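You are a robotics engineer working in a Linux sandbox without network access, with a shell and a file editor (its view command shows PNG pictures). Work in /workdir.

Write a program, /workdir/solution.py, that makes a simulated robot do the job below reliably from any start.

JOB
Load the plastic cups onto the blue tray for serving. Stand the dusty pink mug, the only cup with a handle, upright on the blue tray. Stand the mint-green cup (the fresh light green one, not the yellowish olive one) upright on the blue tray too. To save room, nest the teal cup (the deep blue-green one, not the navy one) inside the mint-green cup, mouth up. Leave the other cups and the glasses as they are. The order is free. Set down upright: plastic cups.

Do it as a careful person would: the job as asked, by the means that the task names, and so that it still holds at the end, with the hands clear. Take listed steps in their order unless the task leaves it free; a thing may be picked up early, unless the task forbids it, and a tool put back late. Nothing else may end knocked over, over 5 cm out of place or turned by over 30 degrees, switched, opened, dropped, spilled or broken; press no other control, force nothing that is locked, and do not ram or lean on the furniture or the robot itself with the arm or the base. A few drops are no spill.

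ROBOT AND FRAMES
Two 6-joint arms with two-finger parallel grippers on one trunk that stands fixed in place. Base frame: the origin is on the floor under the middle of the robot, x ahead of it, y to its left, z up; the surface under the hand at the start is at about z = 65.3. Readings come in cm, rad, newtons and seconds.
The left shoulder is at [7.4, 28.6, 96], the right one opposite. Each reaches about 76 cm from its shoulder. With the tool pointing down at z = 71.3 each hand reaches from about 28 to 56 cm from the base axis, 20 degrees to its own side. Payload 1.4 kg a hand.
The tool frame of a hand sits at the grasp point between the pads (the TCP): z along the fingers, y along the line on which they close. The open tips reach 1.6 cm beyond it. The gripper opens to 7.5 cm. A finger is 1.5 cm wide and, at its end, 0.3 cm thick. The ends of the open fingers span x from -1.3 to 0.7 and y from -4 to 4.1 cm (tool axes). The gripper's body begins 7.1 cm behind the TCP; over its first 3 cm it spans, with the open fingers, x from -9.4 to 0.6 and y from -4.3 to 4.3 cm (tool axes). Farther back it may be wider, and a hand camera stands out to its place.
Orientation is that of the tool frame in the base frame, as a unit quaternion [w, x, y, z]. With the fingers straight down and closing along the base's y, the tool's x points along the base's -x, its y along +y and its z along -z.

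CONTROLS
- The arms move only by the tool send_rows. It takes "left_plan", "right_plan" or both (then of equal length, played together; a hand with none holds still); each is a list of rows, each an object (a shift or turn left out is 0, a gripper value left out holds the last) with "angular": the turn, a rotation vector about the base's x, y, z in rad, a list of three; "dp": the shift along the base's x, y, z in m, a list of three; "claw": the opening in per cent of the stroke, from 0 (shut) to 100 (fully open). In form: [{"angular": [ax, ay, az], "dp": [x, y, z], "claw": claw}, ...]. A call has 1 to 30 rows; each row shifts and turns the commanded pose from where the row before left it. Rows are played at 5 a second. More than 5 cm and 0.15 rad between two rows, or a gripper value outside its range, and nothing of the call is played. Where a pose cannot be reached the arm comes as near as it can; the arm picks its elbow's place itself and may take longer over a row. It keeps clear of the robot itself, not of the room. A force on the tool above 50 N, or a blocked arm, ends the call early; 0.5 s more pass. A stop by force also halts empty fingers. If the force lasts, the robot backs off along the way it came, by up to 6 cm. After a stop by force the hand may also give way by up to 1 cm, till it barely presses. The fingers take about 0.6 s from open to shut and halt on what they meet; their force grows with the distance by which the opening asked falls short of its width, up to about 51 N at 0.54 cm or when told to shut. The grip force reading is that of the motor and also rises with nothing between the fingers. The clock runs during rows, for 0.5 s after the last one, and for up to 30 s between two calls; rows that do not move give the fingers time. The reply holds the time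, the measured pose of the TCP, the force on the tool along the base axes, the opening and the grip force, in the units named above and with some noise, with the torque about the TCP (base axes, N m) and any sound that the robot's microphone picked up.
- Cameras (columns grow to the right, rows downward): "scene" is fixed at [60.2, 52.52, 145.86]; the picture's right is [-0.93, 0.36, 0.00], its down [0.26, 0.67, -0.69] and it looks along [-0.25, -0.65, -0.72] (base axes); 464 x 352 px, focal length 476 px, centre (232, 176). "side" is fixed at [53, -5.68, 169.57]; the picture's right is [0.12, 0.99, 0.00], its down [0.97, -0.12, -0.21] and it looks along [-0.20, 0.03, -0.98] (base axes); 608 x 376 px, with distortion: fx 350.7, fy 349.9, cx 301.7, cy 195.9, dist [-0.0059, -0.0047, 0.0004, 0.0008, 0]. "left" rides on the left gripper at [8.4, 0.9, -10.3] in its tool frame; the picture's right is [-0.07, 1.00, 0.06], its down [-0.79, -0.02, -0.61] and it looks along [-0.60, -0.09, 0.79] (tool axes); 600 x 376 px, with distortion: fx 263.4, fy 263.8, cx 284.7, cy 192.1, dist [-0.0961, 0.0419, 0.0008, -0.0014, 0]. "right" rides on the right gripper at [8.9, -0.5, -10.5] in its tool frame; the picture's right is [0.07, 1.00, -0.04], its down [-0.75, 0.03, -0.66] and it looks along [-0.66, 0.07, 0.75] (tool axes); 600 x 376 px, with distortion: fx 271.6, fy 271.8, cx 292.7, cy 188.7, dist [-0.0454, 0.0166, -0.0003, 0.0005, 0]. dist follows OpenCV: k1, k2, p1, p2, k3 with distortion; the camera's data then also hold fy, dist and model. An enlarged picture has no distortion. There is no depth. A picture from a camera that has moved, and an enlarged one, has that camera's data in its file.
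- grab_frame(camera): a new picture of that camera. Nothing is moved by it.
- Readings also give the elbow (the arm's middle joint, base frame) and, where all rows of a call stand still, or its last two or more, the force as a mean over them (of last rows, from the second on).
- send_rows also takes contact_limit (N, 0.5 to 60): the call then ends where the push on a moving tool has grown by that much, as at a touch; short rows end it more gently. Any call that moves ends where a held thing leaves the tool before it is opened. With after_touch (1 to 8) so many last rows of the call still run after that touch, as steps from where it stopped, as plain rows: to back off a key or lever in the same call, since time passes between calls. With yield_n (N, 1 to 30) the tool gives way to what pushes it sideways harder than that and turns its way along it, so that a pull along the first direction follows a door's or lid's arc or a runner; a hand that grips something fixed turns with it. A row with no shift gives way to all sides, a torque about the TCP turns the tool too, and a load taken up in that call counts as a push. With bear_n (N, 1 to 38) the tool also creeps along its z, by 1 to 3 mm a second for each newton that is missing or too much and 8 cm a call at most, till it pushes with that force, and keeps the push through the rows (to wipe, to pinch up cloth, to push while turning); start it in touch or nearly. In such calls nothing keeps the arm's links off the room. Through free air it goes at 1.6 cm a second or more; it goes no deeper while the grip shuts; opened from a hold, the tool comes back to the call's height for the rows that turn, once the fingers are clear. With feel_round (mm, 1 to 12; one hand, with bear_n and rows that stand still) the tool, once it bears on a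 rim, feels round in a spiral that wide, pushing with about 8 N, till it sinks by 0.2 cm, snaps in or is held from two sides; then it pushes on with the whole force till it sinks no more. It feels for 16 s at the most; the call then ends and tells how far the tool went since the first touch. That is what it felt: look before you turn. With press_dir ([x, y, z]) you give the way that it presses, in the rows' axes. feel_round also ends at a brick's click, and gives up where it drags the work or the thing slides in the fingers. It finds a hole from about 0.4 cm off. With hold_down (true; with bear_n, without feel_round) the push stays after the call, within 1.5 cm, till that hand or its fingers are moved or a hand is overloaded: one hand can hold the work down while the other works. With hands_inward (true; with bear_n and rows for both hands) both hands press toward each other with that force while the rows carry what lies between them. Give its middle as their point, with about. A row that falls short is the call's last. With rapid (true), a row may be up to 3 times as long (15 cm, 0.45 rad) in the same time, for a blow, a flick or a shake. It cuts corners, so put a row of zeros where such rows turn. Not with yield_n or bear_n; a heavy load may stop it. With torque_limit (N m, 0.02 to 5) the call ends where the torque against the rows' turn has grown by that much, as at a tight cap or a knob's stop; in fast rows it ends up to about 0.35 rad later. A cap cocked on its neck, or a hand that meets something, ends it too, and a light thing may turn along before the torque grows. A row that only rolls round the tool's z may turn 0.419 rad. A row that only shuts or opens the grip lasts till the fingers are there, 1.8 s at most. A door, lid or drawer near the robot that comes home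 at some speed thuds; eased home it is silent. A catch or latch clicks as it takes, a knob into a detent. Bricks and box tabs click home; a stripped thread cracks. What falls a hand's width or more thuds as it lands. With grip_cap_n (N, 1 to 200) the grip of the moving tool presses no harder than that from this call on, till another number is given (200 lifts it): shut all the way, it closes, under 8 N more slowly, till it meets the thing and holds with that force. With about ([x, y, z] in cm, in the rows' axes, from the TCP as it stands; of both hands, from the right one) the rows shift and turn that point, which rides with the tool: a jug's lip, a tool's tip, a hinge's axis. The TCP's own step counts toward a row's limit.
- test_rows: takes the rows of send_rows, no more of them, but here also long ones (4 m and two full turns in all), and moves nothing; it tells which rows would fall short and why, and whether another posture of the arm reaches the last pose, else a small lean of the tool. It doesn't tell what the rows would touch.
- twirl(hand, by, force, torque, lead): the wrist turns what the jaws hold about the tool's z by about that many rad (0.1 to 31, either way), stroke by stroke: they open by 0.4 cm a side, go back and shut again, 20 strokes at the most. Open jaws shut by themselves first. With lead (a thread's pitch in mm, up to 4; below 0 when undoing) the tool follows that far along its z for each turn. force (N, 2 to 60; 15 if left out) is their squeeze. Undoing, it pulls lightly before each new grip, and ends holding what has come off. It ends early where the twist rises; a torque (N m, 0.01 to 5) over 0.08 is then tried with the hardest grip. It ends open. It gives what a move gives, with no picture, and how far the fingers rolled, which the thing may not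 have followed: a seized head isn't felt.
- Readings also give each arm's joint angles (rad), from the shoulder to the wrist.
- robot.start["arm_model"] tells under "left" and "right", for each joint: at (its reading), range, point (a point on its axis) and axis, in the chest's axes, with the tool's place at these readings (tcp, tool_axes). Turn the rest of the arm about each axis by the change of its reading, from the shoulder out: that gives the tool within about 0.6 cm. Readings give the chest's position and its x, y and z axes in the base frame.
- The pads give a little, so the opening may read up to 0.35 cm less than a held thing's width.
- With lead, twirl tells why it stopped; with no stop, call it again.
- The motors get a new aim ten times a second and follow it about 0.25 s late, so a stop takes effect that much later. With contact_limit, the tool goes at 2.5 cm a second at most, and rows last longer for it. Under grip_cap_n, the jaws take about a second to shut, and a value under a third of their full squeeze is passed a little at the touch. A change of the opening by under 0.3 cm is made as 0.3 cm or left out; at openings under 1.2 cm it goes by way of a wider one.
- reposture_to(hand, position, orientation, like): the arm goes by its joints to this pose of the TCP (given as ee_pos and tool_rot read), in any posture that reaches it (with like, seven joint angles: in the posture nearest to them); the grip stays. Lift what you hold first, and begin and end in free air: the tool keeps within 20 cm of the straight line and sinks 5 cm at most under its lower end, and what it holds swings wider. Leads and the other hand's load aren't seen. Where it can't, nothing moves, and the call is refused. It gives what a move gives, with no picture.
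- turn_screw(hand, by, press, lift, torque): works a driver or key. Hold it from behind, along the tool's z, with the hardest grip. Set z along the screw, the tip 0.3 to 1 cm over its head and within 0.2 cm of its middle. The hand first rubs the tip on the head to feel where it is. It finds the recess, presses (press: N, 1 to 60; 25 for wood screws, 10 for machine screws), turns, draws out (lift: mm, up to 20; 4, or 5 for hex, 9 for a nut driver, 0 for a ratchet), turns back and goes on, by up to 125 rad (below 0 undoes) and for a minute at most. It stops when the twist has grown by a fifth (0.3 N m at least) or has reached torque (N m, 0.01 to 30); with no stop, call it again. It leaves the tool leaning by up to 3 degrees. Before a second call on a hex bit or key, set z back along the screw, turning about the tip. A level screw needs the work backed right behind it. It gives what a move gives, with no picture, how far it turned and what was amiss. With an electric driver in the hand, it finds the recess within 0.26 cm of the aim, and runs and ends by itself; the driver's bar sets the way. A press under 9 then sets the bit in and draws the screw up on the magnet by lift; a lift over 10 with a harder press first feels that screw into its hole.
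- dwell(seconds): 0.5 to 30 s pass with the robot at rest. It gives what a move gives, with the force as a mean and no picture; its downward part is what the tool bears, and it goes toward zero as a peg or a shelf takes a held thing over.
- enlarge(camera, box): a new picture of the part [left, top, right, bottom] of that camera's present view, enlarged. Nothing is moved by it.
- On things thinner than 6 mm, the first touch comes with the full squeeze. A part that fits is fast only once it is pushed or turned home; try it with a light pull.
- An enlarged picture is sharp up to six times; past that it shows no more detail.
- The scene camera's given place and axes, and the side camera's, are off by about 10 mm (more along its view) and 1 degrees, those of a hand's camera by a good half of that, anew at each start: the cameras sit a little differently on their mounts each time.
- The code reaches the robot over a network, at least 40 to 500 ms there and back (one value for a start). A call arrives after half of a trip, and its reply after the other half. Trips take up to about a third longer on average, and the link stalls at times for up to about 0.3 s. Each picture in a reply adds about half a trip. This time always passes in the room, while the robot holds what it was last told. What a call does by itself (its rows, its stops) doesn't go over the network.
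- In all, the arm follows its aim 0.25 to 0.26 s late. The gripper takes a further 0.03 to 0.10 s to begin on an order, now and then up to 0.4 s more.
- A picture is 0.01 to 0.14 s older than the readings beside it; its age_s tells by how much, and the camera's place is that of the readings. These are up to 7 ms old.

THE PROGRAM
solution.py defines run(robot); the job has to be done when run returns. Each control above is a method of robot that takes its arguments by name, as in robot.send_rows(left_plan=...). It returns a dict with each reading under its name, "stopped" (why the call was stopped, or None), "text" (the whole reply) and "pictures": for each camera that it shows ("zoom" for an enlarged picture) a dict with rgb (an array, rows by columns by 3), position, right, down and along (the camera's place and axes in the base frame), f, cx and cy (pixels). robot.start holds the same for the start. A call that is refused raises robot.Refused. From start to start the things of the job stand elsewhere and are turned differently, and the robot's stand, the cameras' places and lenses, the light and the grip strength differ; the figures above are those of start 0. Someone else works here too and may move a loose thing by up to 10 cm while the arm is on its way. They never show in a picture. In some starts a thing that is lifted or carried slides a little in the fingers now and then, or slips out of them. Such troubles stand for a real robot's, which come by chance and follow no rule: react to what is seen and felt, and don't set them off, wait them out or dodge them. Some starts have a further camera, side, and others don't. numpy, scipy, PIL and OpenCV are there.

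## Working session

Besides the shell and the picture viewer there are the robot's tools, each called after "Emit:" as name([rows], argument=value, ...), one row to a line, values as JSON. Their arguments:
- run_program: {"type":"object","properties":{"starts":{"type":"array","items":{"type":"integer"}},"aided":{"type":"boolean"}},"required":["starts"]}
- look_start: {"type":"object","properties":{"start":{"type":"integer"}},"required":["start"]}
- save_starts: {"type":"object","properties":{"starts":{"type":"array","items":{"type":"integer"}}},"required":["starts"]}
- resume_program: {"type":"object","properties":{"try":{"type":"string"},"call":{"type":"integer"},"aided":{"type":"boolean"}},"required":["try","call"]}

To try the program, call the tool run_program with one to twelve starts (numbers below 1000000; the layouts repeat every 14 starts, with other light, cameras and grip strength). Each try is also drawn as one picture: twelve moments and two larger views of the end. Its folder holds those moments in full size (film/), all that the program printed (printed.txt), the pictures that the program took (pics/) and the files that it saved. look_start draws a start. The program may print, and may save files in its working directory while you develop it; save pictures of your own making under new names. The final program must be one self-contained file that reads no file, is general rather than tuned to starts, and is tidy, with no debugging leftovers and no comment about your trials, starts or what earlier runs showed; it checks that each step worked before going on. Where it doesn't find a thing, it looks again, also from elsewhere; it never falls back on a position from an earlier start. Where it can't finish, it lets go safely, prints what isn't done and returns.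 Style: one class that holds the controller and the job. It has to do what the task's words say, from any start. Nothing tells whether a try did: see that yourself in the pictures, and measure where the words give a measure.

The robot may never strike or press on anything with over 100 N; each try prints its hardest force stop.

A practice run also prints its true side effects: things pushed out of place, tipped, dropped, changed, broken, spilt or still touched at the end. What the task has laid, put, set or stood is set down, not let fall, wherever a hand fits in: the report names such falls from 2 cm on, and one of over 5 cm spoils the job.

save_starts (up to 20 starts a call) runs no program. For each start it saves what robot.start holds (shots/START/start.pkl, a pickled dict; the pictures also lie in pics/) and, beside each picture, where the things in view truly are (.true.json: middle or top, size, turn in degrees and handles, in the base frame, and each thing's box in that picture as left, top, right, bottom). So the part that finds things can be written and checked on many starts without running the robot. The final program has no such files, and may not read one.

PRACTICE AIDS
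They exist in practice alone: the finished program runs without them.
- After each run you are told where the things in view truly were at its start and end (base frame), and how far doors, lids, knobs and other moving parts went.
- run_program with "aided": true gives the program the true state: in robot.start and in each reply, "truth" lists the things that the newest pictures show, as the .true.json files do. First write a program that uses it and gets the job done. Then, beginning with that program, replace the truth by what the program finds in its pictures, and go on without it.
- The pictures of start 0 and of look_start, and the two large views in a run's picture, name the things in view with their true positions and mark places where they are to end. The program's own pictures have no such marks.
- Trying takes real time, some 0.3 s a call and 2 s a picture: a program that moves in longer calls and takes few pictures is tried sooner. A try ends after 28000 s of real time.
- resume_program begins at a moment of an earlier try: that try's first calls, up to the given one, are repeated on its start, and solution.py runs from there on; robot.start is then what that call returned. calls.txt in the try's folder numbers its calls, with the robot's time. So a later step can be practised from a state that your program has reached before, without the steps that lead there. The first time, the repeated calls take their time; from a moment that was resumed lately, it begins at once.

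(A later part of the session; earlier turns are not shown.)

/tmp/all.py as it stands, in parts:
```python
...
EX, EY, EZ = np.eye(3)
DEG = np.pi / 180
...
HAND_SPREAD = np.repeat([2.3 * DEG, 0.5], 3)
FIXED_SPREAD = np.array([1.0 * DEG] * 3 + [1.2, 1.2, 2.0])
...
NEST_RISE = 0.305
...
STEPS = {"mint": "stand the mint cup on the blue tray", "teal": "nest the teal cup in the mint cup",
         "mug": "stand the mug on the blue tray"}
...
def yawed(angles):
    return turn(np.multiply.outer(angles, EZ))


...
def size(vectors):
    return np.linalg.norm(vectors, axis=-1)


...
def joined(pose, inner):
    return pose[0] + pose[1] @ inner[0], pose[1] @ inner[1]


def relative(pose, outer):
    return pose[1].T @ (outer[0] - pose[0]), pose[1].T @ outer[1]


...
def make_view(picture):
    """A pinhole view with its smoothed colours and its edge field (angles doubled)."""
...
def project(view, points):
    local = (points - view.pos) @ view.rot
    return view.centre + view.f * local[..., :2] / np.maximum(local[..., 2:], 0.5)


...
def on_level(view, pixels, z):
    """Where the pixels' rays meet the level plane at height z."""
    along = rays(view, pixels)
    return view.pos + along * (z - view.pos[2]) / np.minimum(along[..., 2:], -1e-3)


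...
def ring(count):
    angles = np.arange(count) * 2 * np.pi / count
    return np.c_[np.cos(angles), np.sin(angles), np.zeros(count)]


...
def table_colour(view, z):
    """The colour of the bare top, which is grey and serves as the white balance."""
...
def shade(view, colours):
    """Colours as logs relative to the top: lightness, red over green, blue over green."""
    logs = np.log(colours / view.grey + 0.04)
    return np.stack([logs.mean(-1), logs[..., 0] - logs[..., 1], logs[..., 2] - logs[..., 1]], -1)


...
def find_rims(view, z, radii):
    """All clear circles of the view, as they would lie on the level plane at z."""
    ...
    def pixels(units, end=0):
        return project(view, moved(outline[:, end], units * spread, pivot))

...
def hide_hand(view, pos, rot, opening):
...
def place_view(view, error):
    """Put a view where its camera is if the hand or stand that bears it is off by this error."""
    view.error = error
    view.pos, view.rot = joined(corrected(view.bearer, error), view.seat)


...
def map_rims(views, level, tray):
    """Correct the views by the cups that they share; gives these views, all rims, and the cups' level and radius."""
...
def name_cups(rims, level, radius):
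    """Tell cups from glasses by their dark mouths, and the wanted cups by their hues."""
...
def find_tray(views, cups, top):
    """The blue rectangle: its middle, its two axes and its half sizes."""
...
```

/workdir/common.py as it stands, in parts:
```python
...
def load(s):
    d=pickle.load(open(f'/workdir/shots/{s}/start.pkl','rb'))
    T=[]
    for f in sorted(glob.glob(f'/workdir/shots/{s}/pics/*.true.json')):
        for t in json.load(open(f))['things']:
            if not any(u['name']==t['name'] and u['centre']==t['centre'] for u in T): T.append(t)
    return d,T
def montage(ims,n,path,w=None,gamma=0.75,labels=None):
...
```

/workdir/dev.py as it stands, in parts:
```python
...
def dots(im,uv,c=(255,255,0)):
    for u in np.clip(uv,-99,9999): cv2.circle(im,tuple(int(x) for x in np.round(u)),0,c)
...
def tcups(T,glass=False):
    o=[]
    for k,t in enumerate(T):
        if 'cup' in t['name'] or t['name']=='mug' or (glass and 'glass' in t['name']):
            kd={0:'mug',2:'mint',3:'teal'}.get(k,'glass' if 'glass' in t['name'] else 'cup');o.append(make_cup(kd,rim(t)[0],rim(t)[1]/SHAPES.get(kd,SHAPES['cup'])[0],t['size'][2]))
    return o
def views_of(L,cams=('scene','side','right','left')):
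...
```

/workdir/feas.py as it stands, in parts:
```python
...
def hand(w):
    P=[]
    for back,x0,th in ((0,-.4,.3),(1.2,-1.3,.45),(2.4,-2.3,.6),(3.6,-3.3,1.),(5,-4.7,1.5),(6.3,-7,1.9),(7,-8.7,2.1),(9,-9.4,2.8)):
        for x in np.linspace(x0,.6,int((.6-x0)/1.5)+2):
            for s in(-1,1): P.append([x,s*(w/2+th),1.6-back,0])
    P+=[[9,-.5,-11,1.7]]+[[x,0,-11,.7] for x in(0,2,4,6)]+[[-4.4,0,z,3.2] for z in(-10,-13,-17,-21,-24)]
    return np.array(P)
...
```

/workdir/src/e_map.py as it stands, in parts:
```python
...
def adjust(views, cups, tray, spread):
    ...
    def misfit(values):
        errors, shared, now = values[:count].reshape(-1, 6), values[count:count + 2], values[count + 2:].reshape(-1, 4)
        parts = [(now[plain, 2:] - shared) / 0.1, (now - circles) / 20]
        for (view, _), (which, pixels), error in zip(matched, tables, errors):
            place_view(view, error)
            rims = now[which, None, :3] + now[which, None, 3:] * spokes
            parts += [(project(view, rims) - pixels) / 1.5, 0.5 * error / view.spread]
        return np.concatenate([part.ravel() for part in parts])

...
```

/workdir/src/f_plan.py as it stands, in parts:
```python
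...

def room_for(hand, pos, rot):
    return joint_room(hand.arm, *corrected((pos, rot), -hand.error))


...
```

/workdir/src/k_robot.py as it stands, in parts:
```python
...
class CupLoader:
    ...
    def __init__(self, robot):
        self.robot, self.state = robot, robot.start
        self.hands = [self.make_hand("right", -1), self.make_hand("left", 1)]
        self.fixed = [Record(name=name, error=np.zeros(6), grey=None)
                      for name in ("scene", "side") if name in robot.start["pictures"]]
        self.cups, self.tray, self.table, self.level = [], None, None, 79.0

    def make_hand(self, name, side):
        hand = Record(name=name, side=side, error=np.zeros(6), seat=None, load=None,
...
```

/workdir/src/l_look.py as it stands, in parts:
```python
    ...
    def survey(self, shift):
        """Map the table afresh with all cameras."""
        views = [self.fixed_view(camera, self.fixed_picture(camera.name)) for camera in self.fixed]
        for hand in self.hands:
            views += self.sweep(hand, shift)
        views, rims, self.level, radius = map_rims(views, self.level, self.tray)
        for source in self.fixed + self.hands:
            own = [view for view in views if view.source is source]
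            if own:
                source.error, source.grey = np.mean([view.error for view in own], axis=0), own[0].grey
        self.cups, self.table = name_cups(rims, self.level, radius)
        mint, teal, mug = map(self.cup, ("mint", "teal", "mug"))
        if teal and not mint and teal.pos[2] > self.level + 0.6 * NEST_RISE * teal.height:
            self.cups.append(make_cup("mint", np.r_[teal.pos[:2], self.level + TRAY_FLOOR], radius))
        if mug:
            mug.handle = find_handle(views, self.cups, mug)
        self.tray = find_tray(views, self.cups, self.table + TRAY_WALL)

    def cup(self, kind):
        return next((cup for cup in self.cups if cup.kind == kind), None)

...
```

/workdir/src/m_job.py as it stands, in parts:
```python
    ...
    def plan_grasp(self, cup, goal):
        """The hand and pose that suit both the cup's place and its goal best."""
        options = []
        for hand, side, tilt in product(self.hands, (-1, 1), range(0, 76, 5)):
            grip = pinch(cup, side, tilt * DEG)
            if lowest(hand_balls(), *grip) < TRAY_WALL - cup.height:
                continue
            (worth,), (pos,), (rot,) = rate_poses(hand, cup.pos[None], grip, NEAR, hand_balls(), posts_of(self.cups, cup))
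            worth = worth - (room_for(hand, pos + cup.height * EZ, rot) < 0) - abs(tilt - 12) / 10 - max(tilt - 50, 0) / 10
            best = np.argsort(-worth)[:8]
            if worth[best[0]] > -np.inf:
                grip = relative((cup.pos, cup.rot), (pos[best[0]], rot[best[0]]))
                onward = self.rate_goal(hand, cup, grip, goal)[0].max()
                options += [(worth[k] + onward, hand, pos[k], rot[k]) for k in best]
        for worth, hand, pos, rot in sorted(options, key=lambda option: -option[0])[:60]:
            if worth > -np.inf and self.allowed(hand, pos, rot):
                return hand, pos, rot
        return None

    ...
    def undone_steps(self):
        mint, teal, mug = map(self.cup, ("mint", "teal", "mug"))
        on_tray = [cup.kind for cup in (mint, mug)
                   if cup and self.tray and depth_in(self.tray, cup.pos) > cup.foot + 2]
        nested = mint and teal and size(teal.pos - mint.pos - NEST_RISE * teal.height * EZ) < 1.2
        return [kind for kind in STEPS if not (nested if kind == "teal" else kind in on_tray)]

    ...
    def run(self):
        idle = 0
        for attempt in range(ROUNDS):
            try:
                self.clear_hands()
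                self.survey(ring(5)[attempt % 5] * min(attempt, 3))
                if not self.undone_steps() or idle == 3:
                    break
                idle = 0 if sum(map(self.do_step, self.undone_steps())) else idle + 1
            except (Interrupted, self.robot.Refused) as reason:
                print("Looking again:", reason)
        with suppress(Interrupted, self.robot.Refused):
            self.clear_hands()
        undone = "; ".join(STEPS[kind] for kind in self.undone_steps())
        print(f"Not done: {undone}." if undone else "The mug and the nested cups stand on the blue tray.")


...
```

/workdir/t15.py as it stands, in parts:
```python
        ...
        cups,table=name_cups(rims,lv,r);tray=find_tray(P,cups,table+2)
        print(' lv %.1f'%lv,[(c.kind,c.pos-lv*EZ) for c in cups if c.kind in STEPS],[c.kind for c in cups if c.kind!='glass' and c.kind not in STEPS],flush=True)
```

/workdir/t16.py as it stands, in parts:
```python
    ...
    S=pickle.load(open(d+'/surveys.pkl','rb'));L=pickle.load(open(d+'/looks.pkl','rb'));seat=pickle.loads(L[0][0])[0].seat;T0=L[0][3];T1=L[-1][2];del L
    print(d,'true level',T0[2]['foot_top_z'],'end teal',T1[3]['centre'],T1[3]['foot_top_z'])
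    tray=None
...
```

View /workdir/v/a.png

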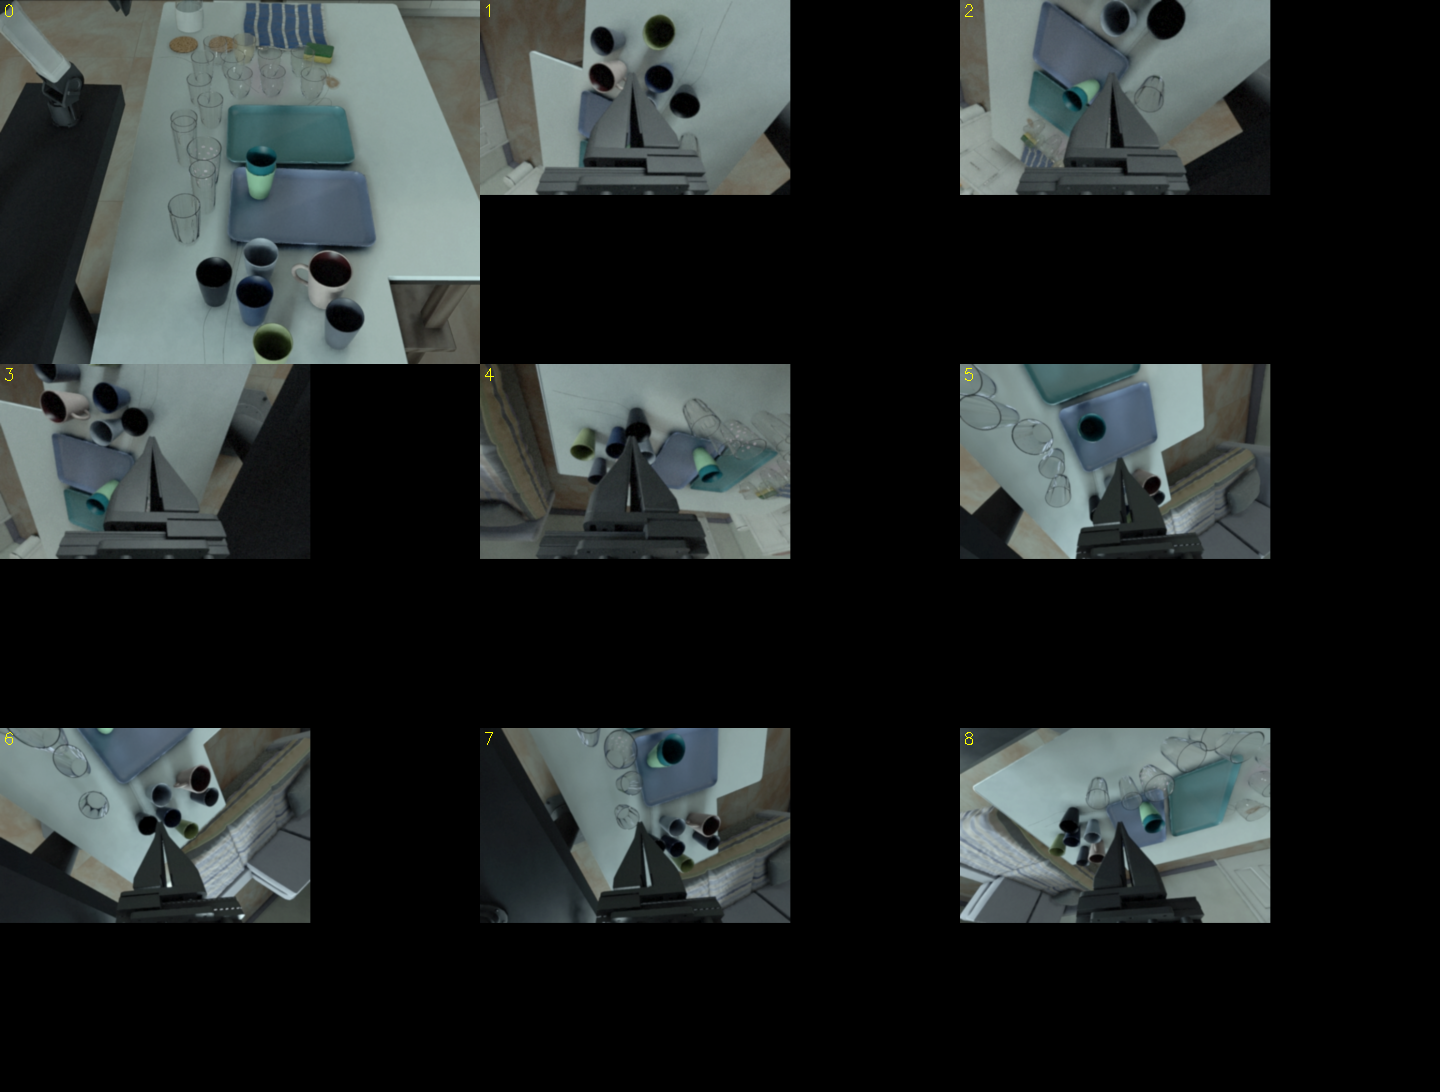

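```bash
cd /workdir && export OMP_NUM_THREADS=1 && ls runs/*/surveys.pkl; cat t5.py t6.py | cut -c1-260; sed -e "s/\[c.kind for c in cups if c.kind!='glass' and c.kind not in STEPS\]/'\\\\n   ',[(c.kind[:3],round(float(q.shade[0]),2),round(float(q.pos[2]-lv),1),round(float(q.r-r),2)) for c,q in zip(cups,rims)]/; s/S\[:5\]/S[1:2]/" t15.py > t16.py && python t16.py '025_start16[034]' | grep "^    "
```

```text
runs/013_start29/surveys.pkl
runs/014_start34/surveys.pkl
runs/014_start35/surveys.pkl
runs/014_start37/surveys.pkl
runs/014_start38/surveys.pkl
runs/014_start40/surveys.pkl
runs/014_start44/surveys.pkl
runs/022_start35/surveys.pkl
runs/022_start37/surveys.pkl
runs/022_start44/surveys.pkl
runs/023_start35/surveys.pkl
runs/023_start44/surveys.pkl
runs/024_start140/surveys.pkl
runs/024_start141/surveys.pkl
runs/024_start143/surveys.pkl
runs/024_start144/surveys.pkl
runs/024_start145/surveys.pkl
runs/024_start148/surveys.pkl
runs/024_start151/surveys.pkl
runs/024_start153/surveys.pkl
runs/025_start156/surveys.pkl
runs/025_start160/surveys.pkl
runs/025_start161/surveys.pkl
runs/025_start163/surveys.pkl
runs/025_start164/surveys.pkl
runs/025_start166/surveys.pkl
runs/025_start175/surveys.pkl
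from dev import *
import time,sys
for f in sorted(glob.glob('runs/012_*/log.pkl')):
    L=pickle.load(open(f,'rb'));C=tcups(L['truth'],True);V=views_of(L,('scene','right','left')+(('side',) if len(sys.argv)<2 else ()));t0=time.time()
    P,R,z,r=map_rims(V,79.);dt=time.time()-t0
    D=np.array([[size((a.pos-c.pos)[:2]) for a in R] for c in C]);j=D.argmin(1);ok=D.min(1)<1.5
    E=np.array([np.r_[R[j[i]].pos-c.pos,R[j[i]].r-c.r] for i,c in enumerate(C)]);cup=np.array([c.kind!='glass' for c in C]);m=E[ok&cup].mean(0)
    print(f[14:16],len(P),'%.0fs dz %.2f h/r %.2f'%(dt,z-C[1].pos[2],C[1].height/r),'mean',m,'dev',abs(E[ok&cup]-m).max(0),'gl',abs(E[ok&~cup]-m).max(0),'miss',[(c.kind,c.pos[:2].round()) for c,o in zip(C,ok) if not o and c.pos[1]<30],'ghost',[(a.pos.round(),r
    if len(sys.argv)<2:
        for v in V: del v.field,v.rgb;v.rims=[]
        pickle.dump((P,R,z,r,L['truth']),open('/tmp/map%s.pkl'%f[14:16],'wb'))
from dev import *
H={}
for f in sorted(glob.glob('/tmp/map??.pkl')):
    P,R,z,r,T=pickle.load(open(f,'rb'));C=tcups(T,True);C=[c for c in C if c.pos[1]<28]
    j=np.array([[size((a.pos-c.pos)[:2]) for a in R] for c in C]).argmin(1);A=np.array([R[k].pos for k in j]);B=np.array([c.pos for c in C]);cup=np.array([c.kind!='glass' for c in C])
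    a=A[:,0]+1j*A[:,1];b=B[:,0]+1j*B[:,1];s,t=np.polyfit(b[cup],a[cup],1);e=abs(a-s*b-t)
    print(f[8:10],'scale %.3f rot %.1f res %.2f gl %.2f'%(abs(s),np.angle(s)/DEG,e[cup].max(),e[~cup].max()),'mug r/ %.3f h/r %.2f dz %.2f'%(C[0].r/R[j[0]].r,C[0].height/R[j[0]].r,A[0,2]-z-B[0,2]+B[1,2]),'cup r/ %.3f'%(C[1].r/r),np.array([R[k].r/r for k,c in z
    for k,c in zip(j,C): H.setdefault(c.kind,[]).append(np.r_[R[k].shade,R[k].worth])
for k,v in H.items(): print(k,np.min(v,0),np.max(v,0))
ims=[]
for n in('32','44','38','39'):
    P,R,z,r,T=pickle.load(open(f'/tmp/map{n}.pkl','rb'));m=min(R,key=lambda a:-a.shade[1]);a=T[0]['yaw']*DEG;cup=make_cup('mug',m.pos,m.r*1.08,T[0]['size'][2])
    out=np.array([np.cos(a),np.sin(a),0]);hp=np.array([[1.1,.3],[1.35,.34],[1.6,.52],[1.73,.85],[1.68,1.2],[1.45,1.55],[1.1,1.8]])
    for v in sorted(P,key=lambda v:-abs(np.cross(out,EZ)@(v.pos-m.pos))/size(v.pos-m.pos)*unmasked(v.blind,project(v,m.pos+out*5)))[:2]:
        c=project(v,m.pos-4*EZ+out*2);k=size(v.pos-m.pos)/v.f*22
        im=cv2.warpAffine(v.raw,np.c_[k*np.eye(2),190-k*c],(380,380),flags=cv2.INTER_CUBIC)
        dots(im,(project(v,cup_outline(v,cup)[:,0])-c)*k+190);dots(im,(project(v,dashes(m.pos+cup.r*(hp[:,:1]*out-hp[:,1:]*EZ))[:,0])-c)*k+190,(0,255,0));ims.append(im)
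montage(ims,4,'v/a.png')
    [('mug', -2.56, 1.8, 0.64), ('cup', -1.72, -0.4, -0.12), ('tea', -1.81, 3.0, 0.06), ('cup', -2.94, -0.2, 0.1), ('gla', -0.19, 2.0, 0.33), ('gla', -0.24, 2.6, 0.84), ('gla', -0.17, 3.8, -0.14), ('gla', -0.2, 3.6, -0.05), ('cup', -2.22, 0.6, -0.22), ('nav', -2.76, 0.4, -0.17), ('gla', -0.18, -1.0, 0.25), ('oli', -1.99, -0.0, -0.68), ('gla', -0.31, -0.6, 0.39)]
    [('mug', -2.42, 0.4, 0.54), ('cup', -2.81, -0.4, 0.09), ('nav', -2.38, -0.0, 0.03), ('cup', -1.35, -0.6, 0.02), ('tea', -1.62, 1.6, -0.05), ('cup', -1.98, 0.2, 0.03), ('oli', -1.66, 0.4, -0.03), ('gla', -0.27, 0.8, 0.24), ('gla', -0.27, 2.0, -0.43), ('gla', -0.24, 0.6, 0.66), ('gla', -0.25, 1.2, -0.44)]
    [('mug', -2.48, 1.0, 0.38), ('cup', -1.75, 0.4, 0.02), ('nav', -2.57, -0.0, 0.05), ('tea', -1.59, 2.8, 0.03), ('cup', -2.86, -0.0, 0.07), ('gla', -0.12, 2.4, -0.26), ('gla', -0.07, 1.0, -0.09), ('cup', -1.13, -0.0, -0.02), ('oli', -1.88, -0.0, -0.2), ('gla', -0.15, 2.6, -0.51), ('gla', -0.13, 1.6, 0.41), ('gla', -0.1, -2.2, 0.02), ('gla', -0.15, -2.4, 0.06)]
```

```bash
cd /workdir && export OMP_NUM_THREADS=1 && cat > sv.py <<'EOF'
from dev import *
import dev
def surveys(d,side=True):
    S=pickle.load(open(d+'/surveys.pkl','rb'));L=pickle.load(open(d+'/looks.pkl','rb'));H=[pickle.loads(e[0])[0] for e in L];T0=L[0][3];T1=L[-1][2];del L
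    seats={h.name:h.seat for h in H}
    for s in S:
        vs,level=s[:2];V=[]
        for k,e in enumerate(vs):
            v=make_view(dict(rgb=e['rgb'],right=e['rot'][:,0],down=e['rot'][:,1],along=e['rot'][:,2],position=e['pos'],f=e['f'],cx=e['centre'][0]+.5,cy=e['centre'][1]+.5))
            if k<len(vs)-8:
                if k and not side: continue
                v.bearer=(S[0][0][k]['pos'],S[0][0][k]['rot']);v.seat=(np.zeros(3),np.eye(3));v.spread=FIXED_SPREAD
            else:
                if 'seat' in e: v.seat,v.bearer=e['seat'],e['bearer']
                else: v.seat=seats.get('right' if k<len(vs)-4 else 'left',H[0].seat);v.bearer=joined((v.pos,v.rot),relative(v.seat,(np.zeros(3),np.eye(3))))
                v.spread=HAND_SPREAD;place_view(v,np.zeros(6));hide_hand(v,*v.bearer,0)
            place_view(v,np.zeros(6));V.append(v)
        yield V,level,T0,T1
EOF
cat > t17.py <<'EOF'
from sv import *
import sys
_l=least_squares
def ls(f,x,**k):
    r=_l(f,x,**k);n=(len(x)-2-54)//4
    print(k['loss'],r.nfev,r.status,'%.1f'%r.cost,r.x[-4*n:].reshape(-1,4)[:,2]-r.x[54],r.x[:54].reshape(-1,6).mean(0)[:3]/DEG);return r
dev.least_squares=ls
tray=None
for i,(V,level,T0,T1) in enumerate(surveys('runs/025_start'+sys.argv[1])):
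    P,rims,lv,r=map_rims(V,level,tray);cups,table=name_cups(rims,lv,r);tray=find_tray(P,cups,table+2)
    print([(c.kind,(c.pos-lv*EZ).round(1).tolist()) for c in cups if c.kind!='glass'])
    if i==1: break
ims=[]
for v in P:
    im=np.clip(v.rgb*1.3,0,255).astype(np.uint8)
    for q in rims: dots(im,project(v,q.pos+q.r*ring(30)))
    c=project(v,np.mean([c.pos for c in cups if c.kind in('navy','olive','cup')],0));k=size(v.pos-cups[1].pos)/v.f*10
    im=cv2.warpAffine(np.clip(v.rgb*1.3,0,255).astype(np.uint8),np.c_[k*np.eye(2),200-k*c],(400,400),flags=cv2.INTER_CUBIC)
    for q in v.rims:
        if q.vote>.45: w=on_level(v,q.pixels,lv);dots(im,(project(v,w.mean(0)+size(w.std(0))*ring(50))-c)*k+200,(255,0,0))
    for q in rims: dots(im,(project(v,q.pos+q.r*ring(30))-c)*k+200)
    ims.append(im)
montage(ims,3,'v/a.png')
EOF
python t17.py 163
```

```text
soft_l1 22 2 119.9 [ 0.64  0.03 -0.01  0.05  0.23 -0.06 -0.12 -0.02] [-0.33 -0.71  0.02]
cauchy 4 2 93.9 [ 0.55  0.04 -0.01  0.07  0.37 -0.1  -0.2  -0.  ] [-0.62 -0.55  0.01]
soft_l1 10 2 158.5 [ 0.01 -0.2   0.55  0.04  0.02 -0.14  0.03  0.16  1.52  3.21  1.83] [-0.54 -0.88  0.04]
cauchy 4 2 123.1 [-0.01 -0.26  0.45  0.03  0.   -0.2   0.01  0.14  1.45  3.16  1.62] [-0.74 -0.77  0.04]
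[('teal', [26.2, -1.3, -0.1]), ('mint', [45.3, 0.9, -0.1]), ('mug', [64.2, -0.8, 0.5]), ('navy', [50.8, -12.1, 0.3]), ('cup', [42.8, -8.1, -0.1]), ('cup', [52.2, -2.9, -0.3]), ('cup', [67.8, -16.5, 0.1]), ('olive', [54.2, -22.2, 0.3])]
soft_l1 25 0 93.1 [ 0.32 -0.02  0.39 -0.34  0.21  0.02 -0.48] [-2.06  0.38 -0.5 ]
cauchy 6 2 69.3 [ 0.47 -0.03  0.34 -0.41  1.38  0.05 -0.46] [-1.47  0.21 -0.44]
soft_l1 12 2 120.4 [ 0.68 -0.17 -0.25  0.03  0.08  0.22  2.18  1.17  2.59  1.54] [-1.33 -0.13 -0.28]
cauchy 4 2 90.6 [ 0.56 -0.37 -0.47 -0.03  0.06  0.29  1.82  0.84  2.25  1.09] [-1.76 -0.28 -0.33]
[('mug', [65.1, -7.6, 0.5]), ('cup', [42.7, -8.4, -0.5]), ('cup', [51.8, -3.4, -0.5]), ('navy', [50.5, -12.5, 0.1]), ('cup', [66.9, -16.8, 0.1]), ('olive', [53.8, -22.7, -0.3]), ('teal', [51.8, 20.7, 1.9])]
```

View /workdir/v/a.png

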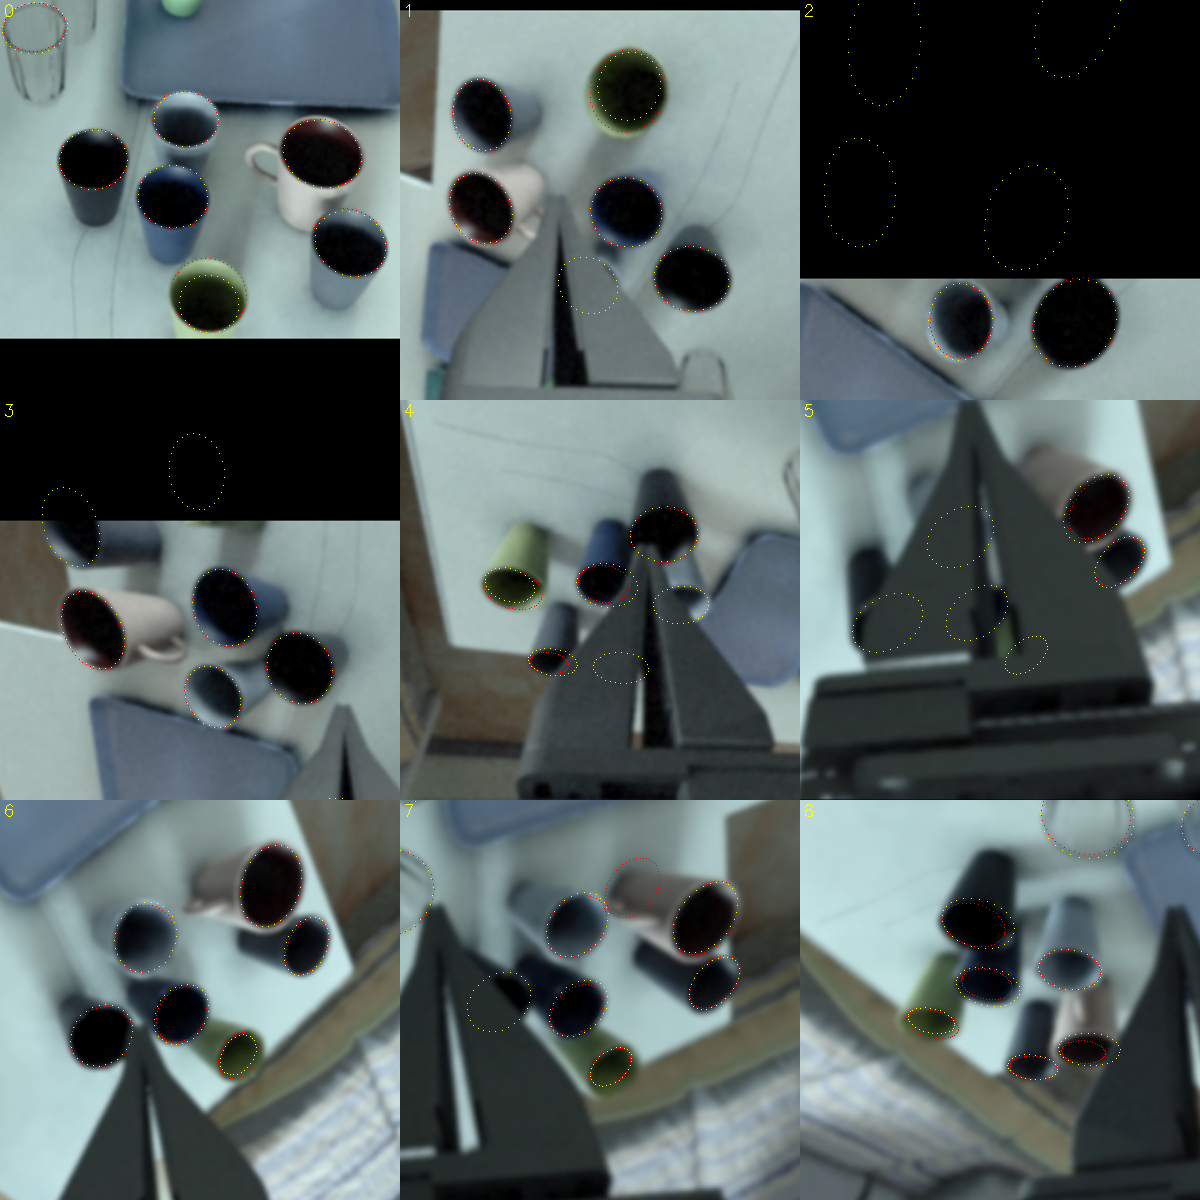

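```bash
cd /workdir && export OMP_NUM_THREADS=1 && cat > t18.py <<'EOF'
from sv import *
import sys
OLD="parts += [(project(view, rims) - pixels) / 1.5, 0.5 * error / view.spread]"
def variant(wc,ws,wp,sl):
    s=SRC.replace(OLD,"seen = project(view, rims)\n            parts += [%g * (seen - pixels).mean(1), %g * (size(seen.std(1)) - size(pixels.std(1))), %g * error / view.spread]"%(wc,ws,wp)) if wc else SRC
    return s.replace("- shared) / 0.1,","- shared) / [%g, 0.1],"%sl)
for var in eval(sys.argv[1]):
    G={};exec(variant(*var) if var else SRC,G);out=[]
    for d in sorted(glob.glob('runs/02[345]_*')):
        if '175' in d: continue
        for V,level,T0,T1 in surveys(d,len(sys.argv)>2): pass
        t=T1[1];tray=Record(pos=np.r_[t['centre'][:2],t['foot_top_z'][1]],axes=yawed(t['yaw']*DEG)[:,:2],half=np.array(t['size'][:2])/2)
        for v in V:
            if v.spread is FIXED_SPREAD: v.spread=G['FIXED_SPREAD']
        P,rims,lv,r=G['map_rims'](V,level,tray);cups,table=G['name_cups'](rims,lv,r);K={c.kind:c for c in cups};L0=T0[2]['foot_top_z'][1]
        out.append([K['teal'].pos[2]-lv-.4-.305*T0[2]['size'][2],K['mug'].pos[2]-lv-.4-T0[0]['foot_top_z'][1]+L0,np.std([c.pos[2] for c in cups if c.kind in('navy','cup','olive')]),lv-L0,lv-table-T0[2]['size'][2]])
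    out=np.array(out);print(var,'mean',out.mean(0),'sd',out.std(0),'\n  teal',out[:,0].round(1),flush=True)
EOF
(python t18.py '[0,(1.6,1,.5,.1)]' > /tmp/r1.txt & python t18.py '[(1,.5,1,.2),(1,.3,.5,.15)]' > /tmp/r2.txt; wait); cat /tmp/r1.txt /tmp/r2.txt
```

```text
0 mean [-0.18 -0.16  0.17 -0.39 -0.2 ] sd [0.41 0.39 0.08 0.53 0.24] 
  teal [-0.1 -0.2 -0.2  0.  -0.3 -0.3 -0.1 -0.2 -0.   0.1 -0.  -0.   0.1 -1.7 -0.2  0.2]
(1.6, 1, 0.5, 0.1) mean [-0.03 -0.07  0.12 -0.46 -0.17] sd [0.3  0.27 0.05 0.56 0.22] 
  teal [ 0.1 -0.4  0.2  0.2 -0.1 -0.1 -0.3  0.4 -0.   0.1  0.4  0.4 -0.1 -0.5 -0.4 -0.4]
(1, 0.5, 1, 0.2) mean [ 0.07  0.04  0.12 -0.58 -0.19] sd [0.4  0.42 0.05 0.53 0.21] 
  teal [ 0.1  0.2  0.2  0.2 -0.3  0.1  0.1  0.   0.2 -0.1  0.6  0.2  0.5 -1.3 -0.   0.4]
(1, 0.3, 0.5, 0.15) mean [ 0.03  0.03  0.1  -0.59 -0.21] sd [0.25 0.21 0.06 0.54 0.15] 
  teal [-0.1 -0.2  0.2  0.2 -0.1 -0.1  0.1  0.4 -0.   0.1  0.4  0.2 -0.1 -0.7 -0.   0.2]
```

```bash
cd /workdir && export OMP_NUM_THREADS=1 && cat > ed.py <<'EOF'
def sub(p,*pairs):
    s=open(p).read()
    for a,b in pairs:
        assert s.count(a)==1,(p,a,s.count(a));s=s.replace(a,b)
    open(p,'w').write(s)
EOF
python - <<'EOF'
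from ed import sub
sub('src/e_map.py',
("""            rims = now[which, None, :3] + now[which, None, 3:] * spokes
            parts += [(project(view, rims) - pixels) / 1.5, 0.5 * error / view.spread]
""","""            rims = project(view, now[which, None, :3] + now[which, None, 3:] * spokes)
            widths = size(rims.std(1)) - size(pixels.std(1))
            parts += [(rims - pixels).mean(1), 0.3 * widths, 0.5 * error / view.spread]
"""),("- shared) / 0.1,","- shared) / [0.15, 0.1],"))
sub('src/l_look.py',("0.6 * NEST_RISE * teal.height","0.55 * NEST_RISE * teal.height"))
sub('src/m_job.py',
("nested = mint and teal and size(teal.pos - mint.pos - NEST_RISE * teal.height * EZ) < 1.2","nested = mint and teal and size(teal.pos - mint.pos - NEST_RISE * teal.height * EZ) < 1.7"),
("""            worth = worth - (room_for(hand, pos + cup.height * EZ, rot) < 0) - abs(tilt - 12) / 10 - max(tilt - 50, 0) / 10
""","""            worth = worth - (room_for(hand, pos + cup.height * EZ, rot) < 0) - tilt_cost(cup, tilt)
            worth -= 0.5 * self.tried[cup.kind].count((hand.name, side)) ** 2
"""),
("options += [(worth[k] + onward, hand, pos[k], rot[k]) for k in best]","options += [(worth[k] + onward, hand, side, pos[k], rot[k]) for k in best]"),
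("for worth, hand, pos, rot in sorted(options","for worth, hand, side, pos, rot in sorted(options"),
("                return hand, pos, rot\n","                self.tried[cup.kind].append((hand.name, side))\n                return hand, pos, rot\n"),
("idle = 0 if sum(map(self.do_step, self.undone_steps())) else idle + 1","steps = sorted(self.undone_steps(), key=lambda kind: len(self.tried[kind]) // 2)\n                idle = 0 if sum(map(self.do_step, steps)) else idle + 1"))
sub('src/k_robot.py',("[], None, None, 79.0\n","[], None, None, 79.0\n        self.tried = {kind: [] for kind in STEPS}\n"))
sub('src/f_plan.py',("def room_for(",'''def tilt_cost(cup, degrees):
    """A steep hand is best, most of all for nesting: a tilted camera loses the cup beneath from view."""
    return (abs(degrees - 12) + max(degrees - 50, 0) + (cup.kind == "teal") * 1.5 * max(degrees - 20, 0)) / 10


def room_for('''))
EOF
cat > t19.py <<'EOF'
from dev import *
import sys
for f in sorted(glob.glob('runs/012_*/log.pkl')):
    L=pickle.load(open(f,'rb'));C=tcups(L['truth'],True);V=views_of(L,('scene','right','left')+(('side',) if len(sys.argv)<2 else ()))
    P,R,z,r=map_rims(V,79.,None);cups,table=name_cups(R,z,r)
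    D=np.array([[size((a.pos-c.pos)[:2]) for a in R] for c in C]);j=D.argmin(1);ok=D.min(1)<2.5
    E=np.array([R[j[i]].pos-c.pos for i,c in enumerate(C)]);cup=np.array([c.kind!='glass' for c in C]);m=E[ok&cup].mean(0)
    print(f[14:16],len(P),'dh %.1f'%(z-table-C[1].height),'mean',m,'dev',abs(E[ok&cup]-m).max(0),'gl',abs(E[ok&~cup]-m).max(0),[cups[j[i]].kind==C[i].kind for i in range(3)]==[True]*3,'miss',[(c.kind,c.pos[:2].round().tolist()) for c,o in zip(C,ok) if not o and c.pos[1]<30],flush=True)
EOF
(python t19.py > /tmp/r1.txt & python t19.py n > /tmp/r2.txt; wait); cat /tmp/r1.txt; echo; cat /tmp/r2.txt; python stub.py "range(14)" | grep -v "^The mug"
```

```text
29 10 dh 0.1 mean [ 0.21 -0.06 -0.62] dev [0.16 0.26 0.12] gl [0.13 0.65 0.18] True miss []
31 10 dh -0.1 mean [ 0.04 -0.16 -0.6 ] dev [0.2  0.31 0.15] gl [0.66 0.59 0.35] True miss []
32 10 dh -0.1 mean [0.06 0.78 0.38] dev [0.15 0.32 0.14] gl [0.45 0.53 0.34] True miss []
33 10 dh -0.0 mean [ 0.16 -0.21  0.22] dev [0.17 0.24 0.11] gl [0.75 0.27 0.19] True miss []
34 10 dh -0.1 mean [ 0.47  0.58 -0.23] dev [0.21 0.34 0.21] gl [0.58 0.49 0.29] True miss []
35 10 dh -0.0 mean [-0.21 -0.34 -0.3 ] dev [0.19 0.11 0.1 ] gl [0.51 0.22 0.2 ] True miss []
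36 10 dh -0.2 mean [-0.69  0.2  -0.08] dev [0.07 0.2  0.3 ] gl [0.51 0.33 1.3 ] True miss []
37 10 dh 0.3 mean [ 0.75 -0.9  -0.66] dev [0.47 0.22 0.1 ] gl [0.68 0.43 0.2 ] True miss []
38 10 dh -0.1 mean [ 0.08 -0.2   0.22] dev [0.18 0.15 0.16] gl [0.47 0.14 0.36] True miss []
39 10 dh 0.0 mean [-0.3  -0.3   0.01] dev [0.09 0.08 0.19] gl [0.08 0.18 0.19] True miss []
40 9 dh 0.2 mean [ 0.16  0.45 -0.36] dev [0.21 0.4  0.15] gl [0.89 1.22 0.85] True miss []
44 10 dh 0.1 mean [ 0.28  0.53 -0.12] dev [0.2  0.19 0.1 ] gl [0.37 0.48 0.3 ] True miss []

29 9 dh 0.1 mean [ 0.24 -0.03 -0.5 ] dev [0.25 0.24 0.22] gl [0.22 0.47 0.08] True miss []
31 9 dh -0.1 mean [-0.09 -0.23 -0.51] dev [0.17 0.42 0.13] gl [0.75 0.63 0.33] True miss []
32 9 dh -0.2 mean [0.01 0.79 0.17] dev [0.15 0.2  0.19] gl [0.22 0.17 0.39] True miss [('glass', [29.0, 30.0])]
33 9 dh 0.0 mean [ 0.16 -0.17  0.24] dev [0.25 0.37 0.14] gl [1.14 0.39 0.16] True miss []
0 ['mint l hd-90 t10 g3.5 r1.06', 'teal l hd-90 t10 g3.3 r0.57', 'mug r hd-6 t30 g3.2 r1.22'] gap 1.9 top 14 apart 10.6  7s
1 ['mint l hd-18 t10 g3.5 r0.65', 'teal l hd-108 t10 g3.5 r0.64', 'mug r hd-30 t15 g3.0 r0.54'] gap 1.5 top 15 apart 10.3  6s
2 ['mint l hd-0 t15 g3.0 r0.80', 'teal l hd-90 t15 g4.0 r0.65', 'mug r hd36 t69 g1.1 r0.38'] gap 1.1 top 14 apart 14.6  6s
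3 ['mint l hd-90 t10 g3.8 r0.99', 'teal l hd-78 t10 g3.4 r0.98', 'mug l hd-60 t40 g1.9 r0.49'] gap 1.6 top 15 apart 18.2  6s
4 ['mint l hd-30 t10 g3.3 r1.02', 'teal l hd-96 t10 g3.3 r1.10', 'mug l hd12 t25 g3.2 r0.50'] gap 1.8 top 16 apart 15.8  8s
5 ['mint l hd-108 t10 g4.8 r0.92', 'teal l hd-90 t10 g3.4 r0.89', 'mug l hd-66 t50 g1.5 r0.35'] gap 1.5 top 17 apart 14.6  5s
6 ['mint l hd-72 t15 g2.9 r0.83', 'teal l hd-108 t15 g3.9 r0.75', 'mug l hd-60 t50 g3.4 r0.72'] gap -0.1 top 17 apart 20.6 ('teal', ['travel', 'glide', 'pick', 'do_step', 'run'], [23.0, -1.0, 84.0]) 9s
7 ['mint l hd-90 t10 g3.0 r0.98', 'teal r hd-48 t40 g2.7 r0.56', 'mug r hd66 t10 g3.0 r1.03'] gap 1.8 top 16 apart 10.6  10s
8 ['mint l hd-84 t10 g3.0 r0.58', 'teal l hd-114 t10 g3.1 r0.63', 'mug r hd-42 t10 g2.9 r0.97'] gap 1.3 top 15 apart 9.0  8s
9 ['mint l hd-84 t10 g3.1 r0.91', 'teal l hd-144 t10 g3.7 r0.53', 'mug l hd-18 t45 g2.9 r0.54'] gap 0.6 top 15 apart 15.0 ('mint', ['travel', 'glide', 'pick', 'do_step', 'run'], [42.0, 3.0, 78.0]) 6s
10 ['mint l hd-90 t15 g4.2 r0.93', 'teal l hd6 t15 g3.0 r0.59', 'mug r hd-36 t55 g1.2 r0.34'] gap 1.2 top 14 apart 10.6  4s
11 ['mint l hd-6 t15 g3.5 r0.73', 'teal r hd-30 t45 g1.7 r0.38', 'mug r hd78 t45 g2.6 r0.63'] gap 0.4 top 16 apart 10.6 ('mint', ['travel', 'glide', 'pick', 'do_step', 'run'], [45.0, -2.0, 76.0]) 6s
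12 ['mint l hd-78 t15 g2.8 r0.75', 'teal l hd-18 t15 g3.0 r0.66', 'mug r hd-54 t20 g3.2 r0.63'] gap 1.2 top 19 apart 10.3  7s
13 ['mint l hd-108 t10 g4.6 r0.65', 'teal l hd-108 t10 g3.6 r0.71', 'mug r hd-24 t25 g2.9 r0.57'] gap 0.6 top 17 apart 10.0 ('teal', ['travel', 'glide', 'pick', 'do_step', 'run'], [44.0, -3.0, 76.0]) 5sTraceback (most recent call last):
  File "/workdir/t19.py", line 5, in <module>
    P,R,z,r=map_rims(V,79.,None);cups,table=name_cups(R,z,r)
            ~~~~~~~~^^^^^^^^^^^^
  File "/tmp/all.py", line 511, in map_rims
    placed, level, radius = adjust(views, rims, tray, np.r_[HAND_SPREAD[:3], 2.5, 2.5, 4])
                            ~~~~~~^^^^^^^^^^^^^^^^^^^^^^^^^^^^^^^^^^^^^^^^^^^^^^^^^^^^^^^^
  File "/tmp/all.py", line 444, in adjust
    raise Interrupted("too few views show the same cups")
dev.Interrupted: too few views show the same cups
```

```bash
cd /workdir && export OMP_NUM_THREADS=1 && cat > t20.py <<'EOF'
from dev import *
L=pickle.load(open('runs/012_start34/log.pkl','rb'));V=views_of(L,('scene','right','left'));ims=[];print(tcups(L['truth'])[1].pos,V[0].pos)
for v in V:
    v.grey=table_colour(v,69.5);v.rims=find_rims(v,79,np.arange(2.4,5.6,.16));im=v.raw.copy()
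    print([(round(float(q.vote),2),round(float(q.r),1),round(float(q.shade[0]),1)) for q in v.rims if q.vote>.45 and q.shade[0]<-.5])
    for q in v.rims:
        if q.vote>.45: dots(im,project(v,q.pos+q.r*ring(150)))
    ims.append(im)
montage(ims[:2],2,'v/a.png',w=600)
EOF
python t20.py
```

```text
[47.3 -9.7 76.1] [ 14.52 -58.54 126.96]
[(0.87, 3.1, -0.8), (0.81, 3.8, -1.0), (0.58, 3.1, -1.1)]
[(0.92, 2.9, -2.8), (0.91, 2.9, -2.9), (0.91, 3.7, -2.4), (0.85, 2.3, -2.3), (0.82, 2.5, -2.0), (0.82, 2.8, -2.2), (0.57, 3.0, -2.2)]
[(0.89, 2.8, -2.6), (0.73, 2.4, -2.3)]
[(0.91, 2.9, -2.4), (0.88, 3.8, -2.2), (0.83, 2.9, -3.0), (0.8, 3.0, -1.3), (0.78, 3.0, -1.3)]
[(0.89, 2.9, -2.4), (0.77, 2.4, -1.9), (0.73, 2.9, -2.4), (0.7, 2.8, -2.9), (0.68, 2.4, -1.7), (0.67, 2.9, -1.8)]
[(0.46, 2.9, -2.6)]
[(0.92, 3.3, -2.8), (0.9, 2.7, -2.5), (0.82, 2.4, -2.4), (0.79, 2.5, -1.4), (0.76, 2.4, -1.6), (0.61, 2.5, -1.9), (0.59, 2.4, -2.7), (0.48, 2.4, -0.6)]
[(0.87, 3.2, -2.3), (0.73, 2.4, -1.2), (0.56, 2.2, -2.3), (0.48, 2.7, -2.4)]
[(0.92, 2.7, -2.5), (0.77, 2.7, -2.7), (0.65, 2.3, -1.3), (0.64, 2.5, -3.0), (0.64, 2.4, -1.5), (0.6, 2.3, -2.7), (0.59, 2.3, -1.5), (0.55, 2.2, -2.2), (0.45, 4.6, -1.2)]
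```

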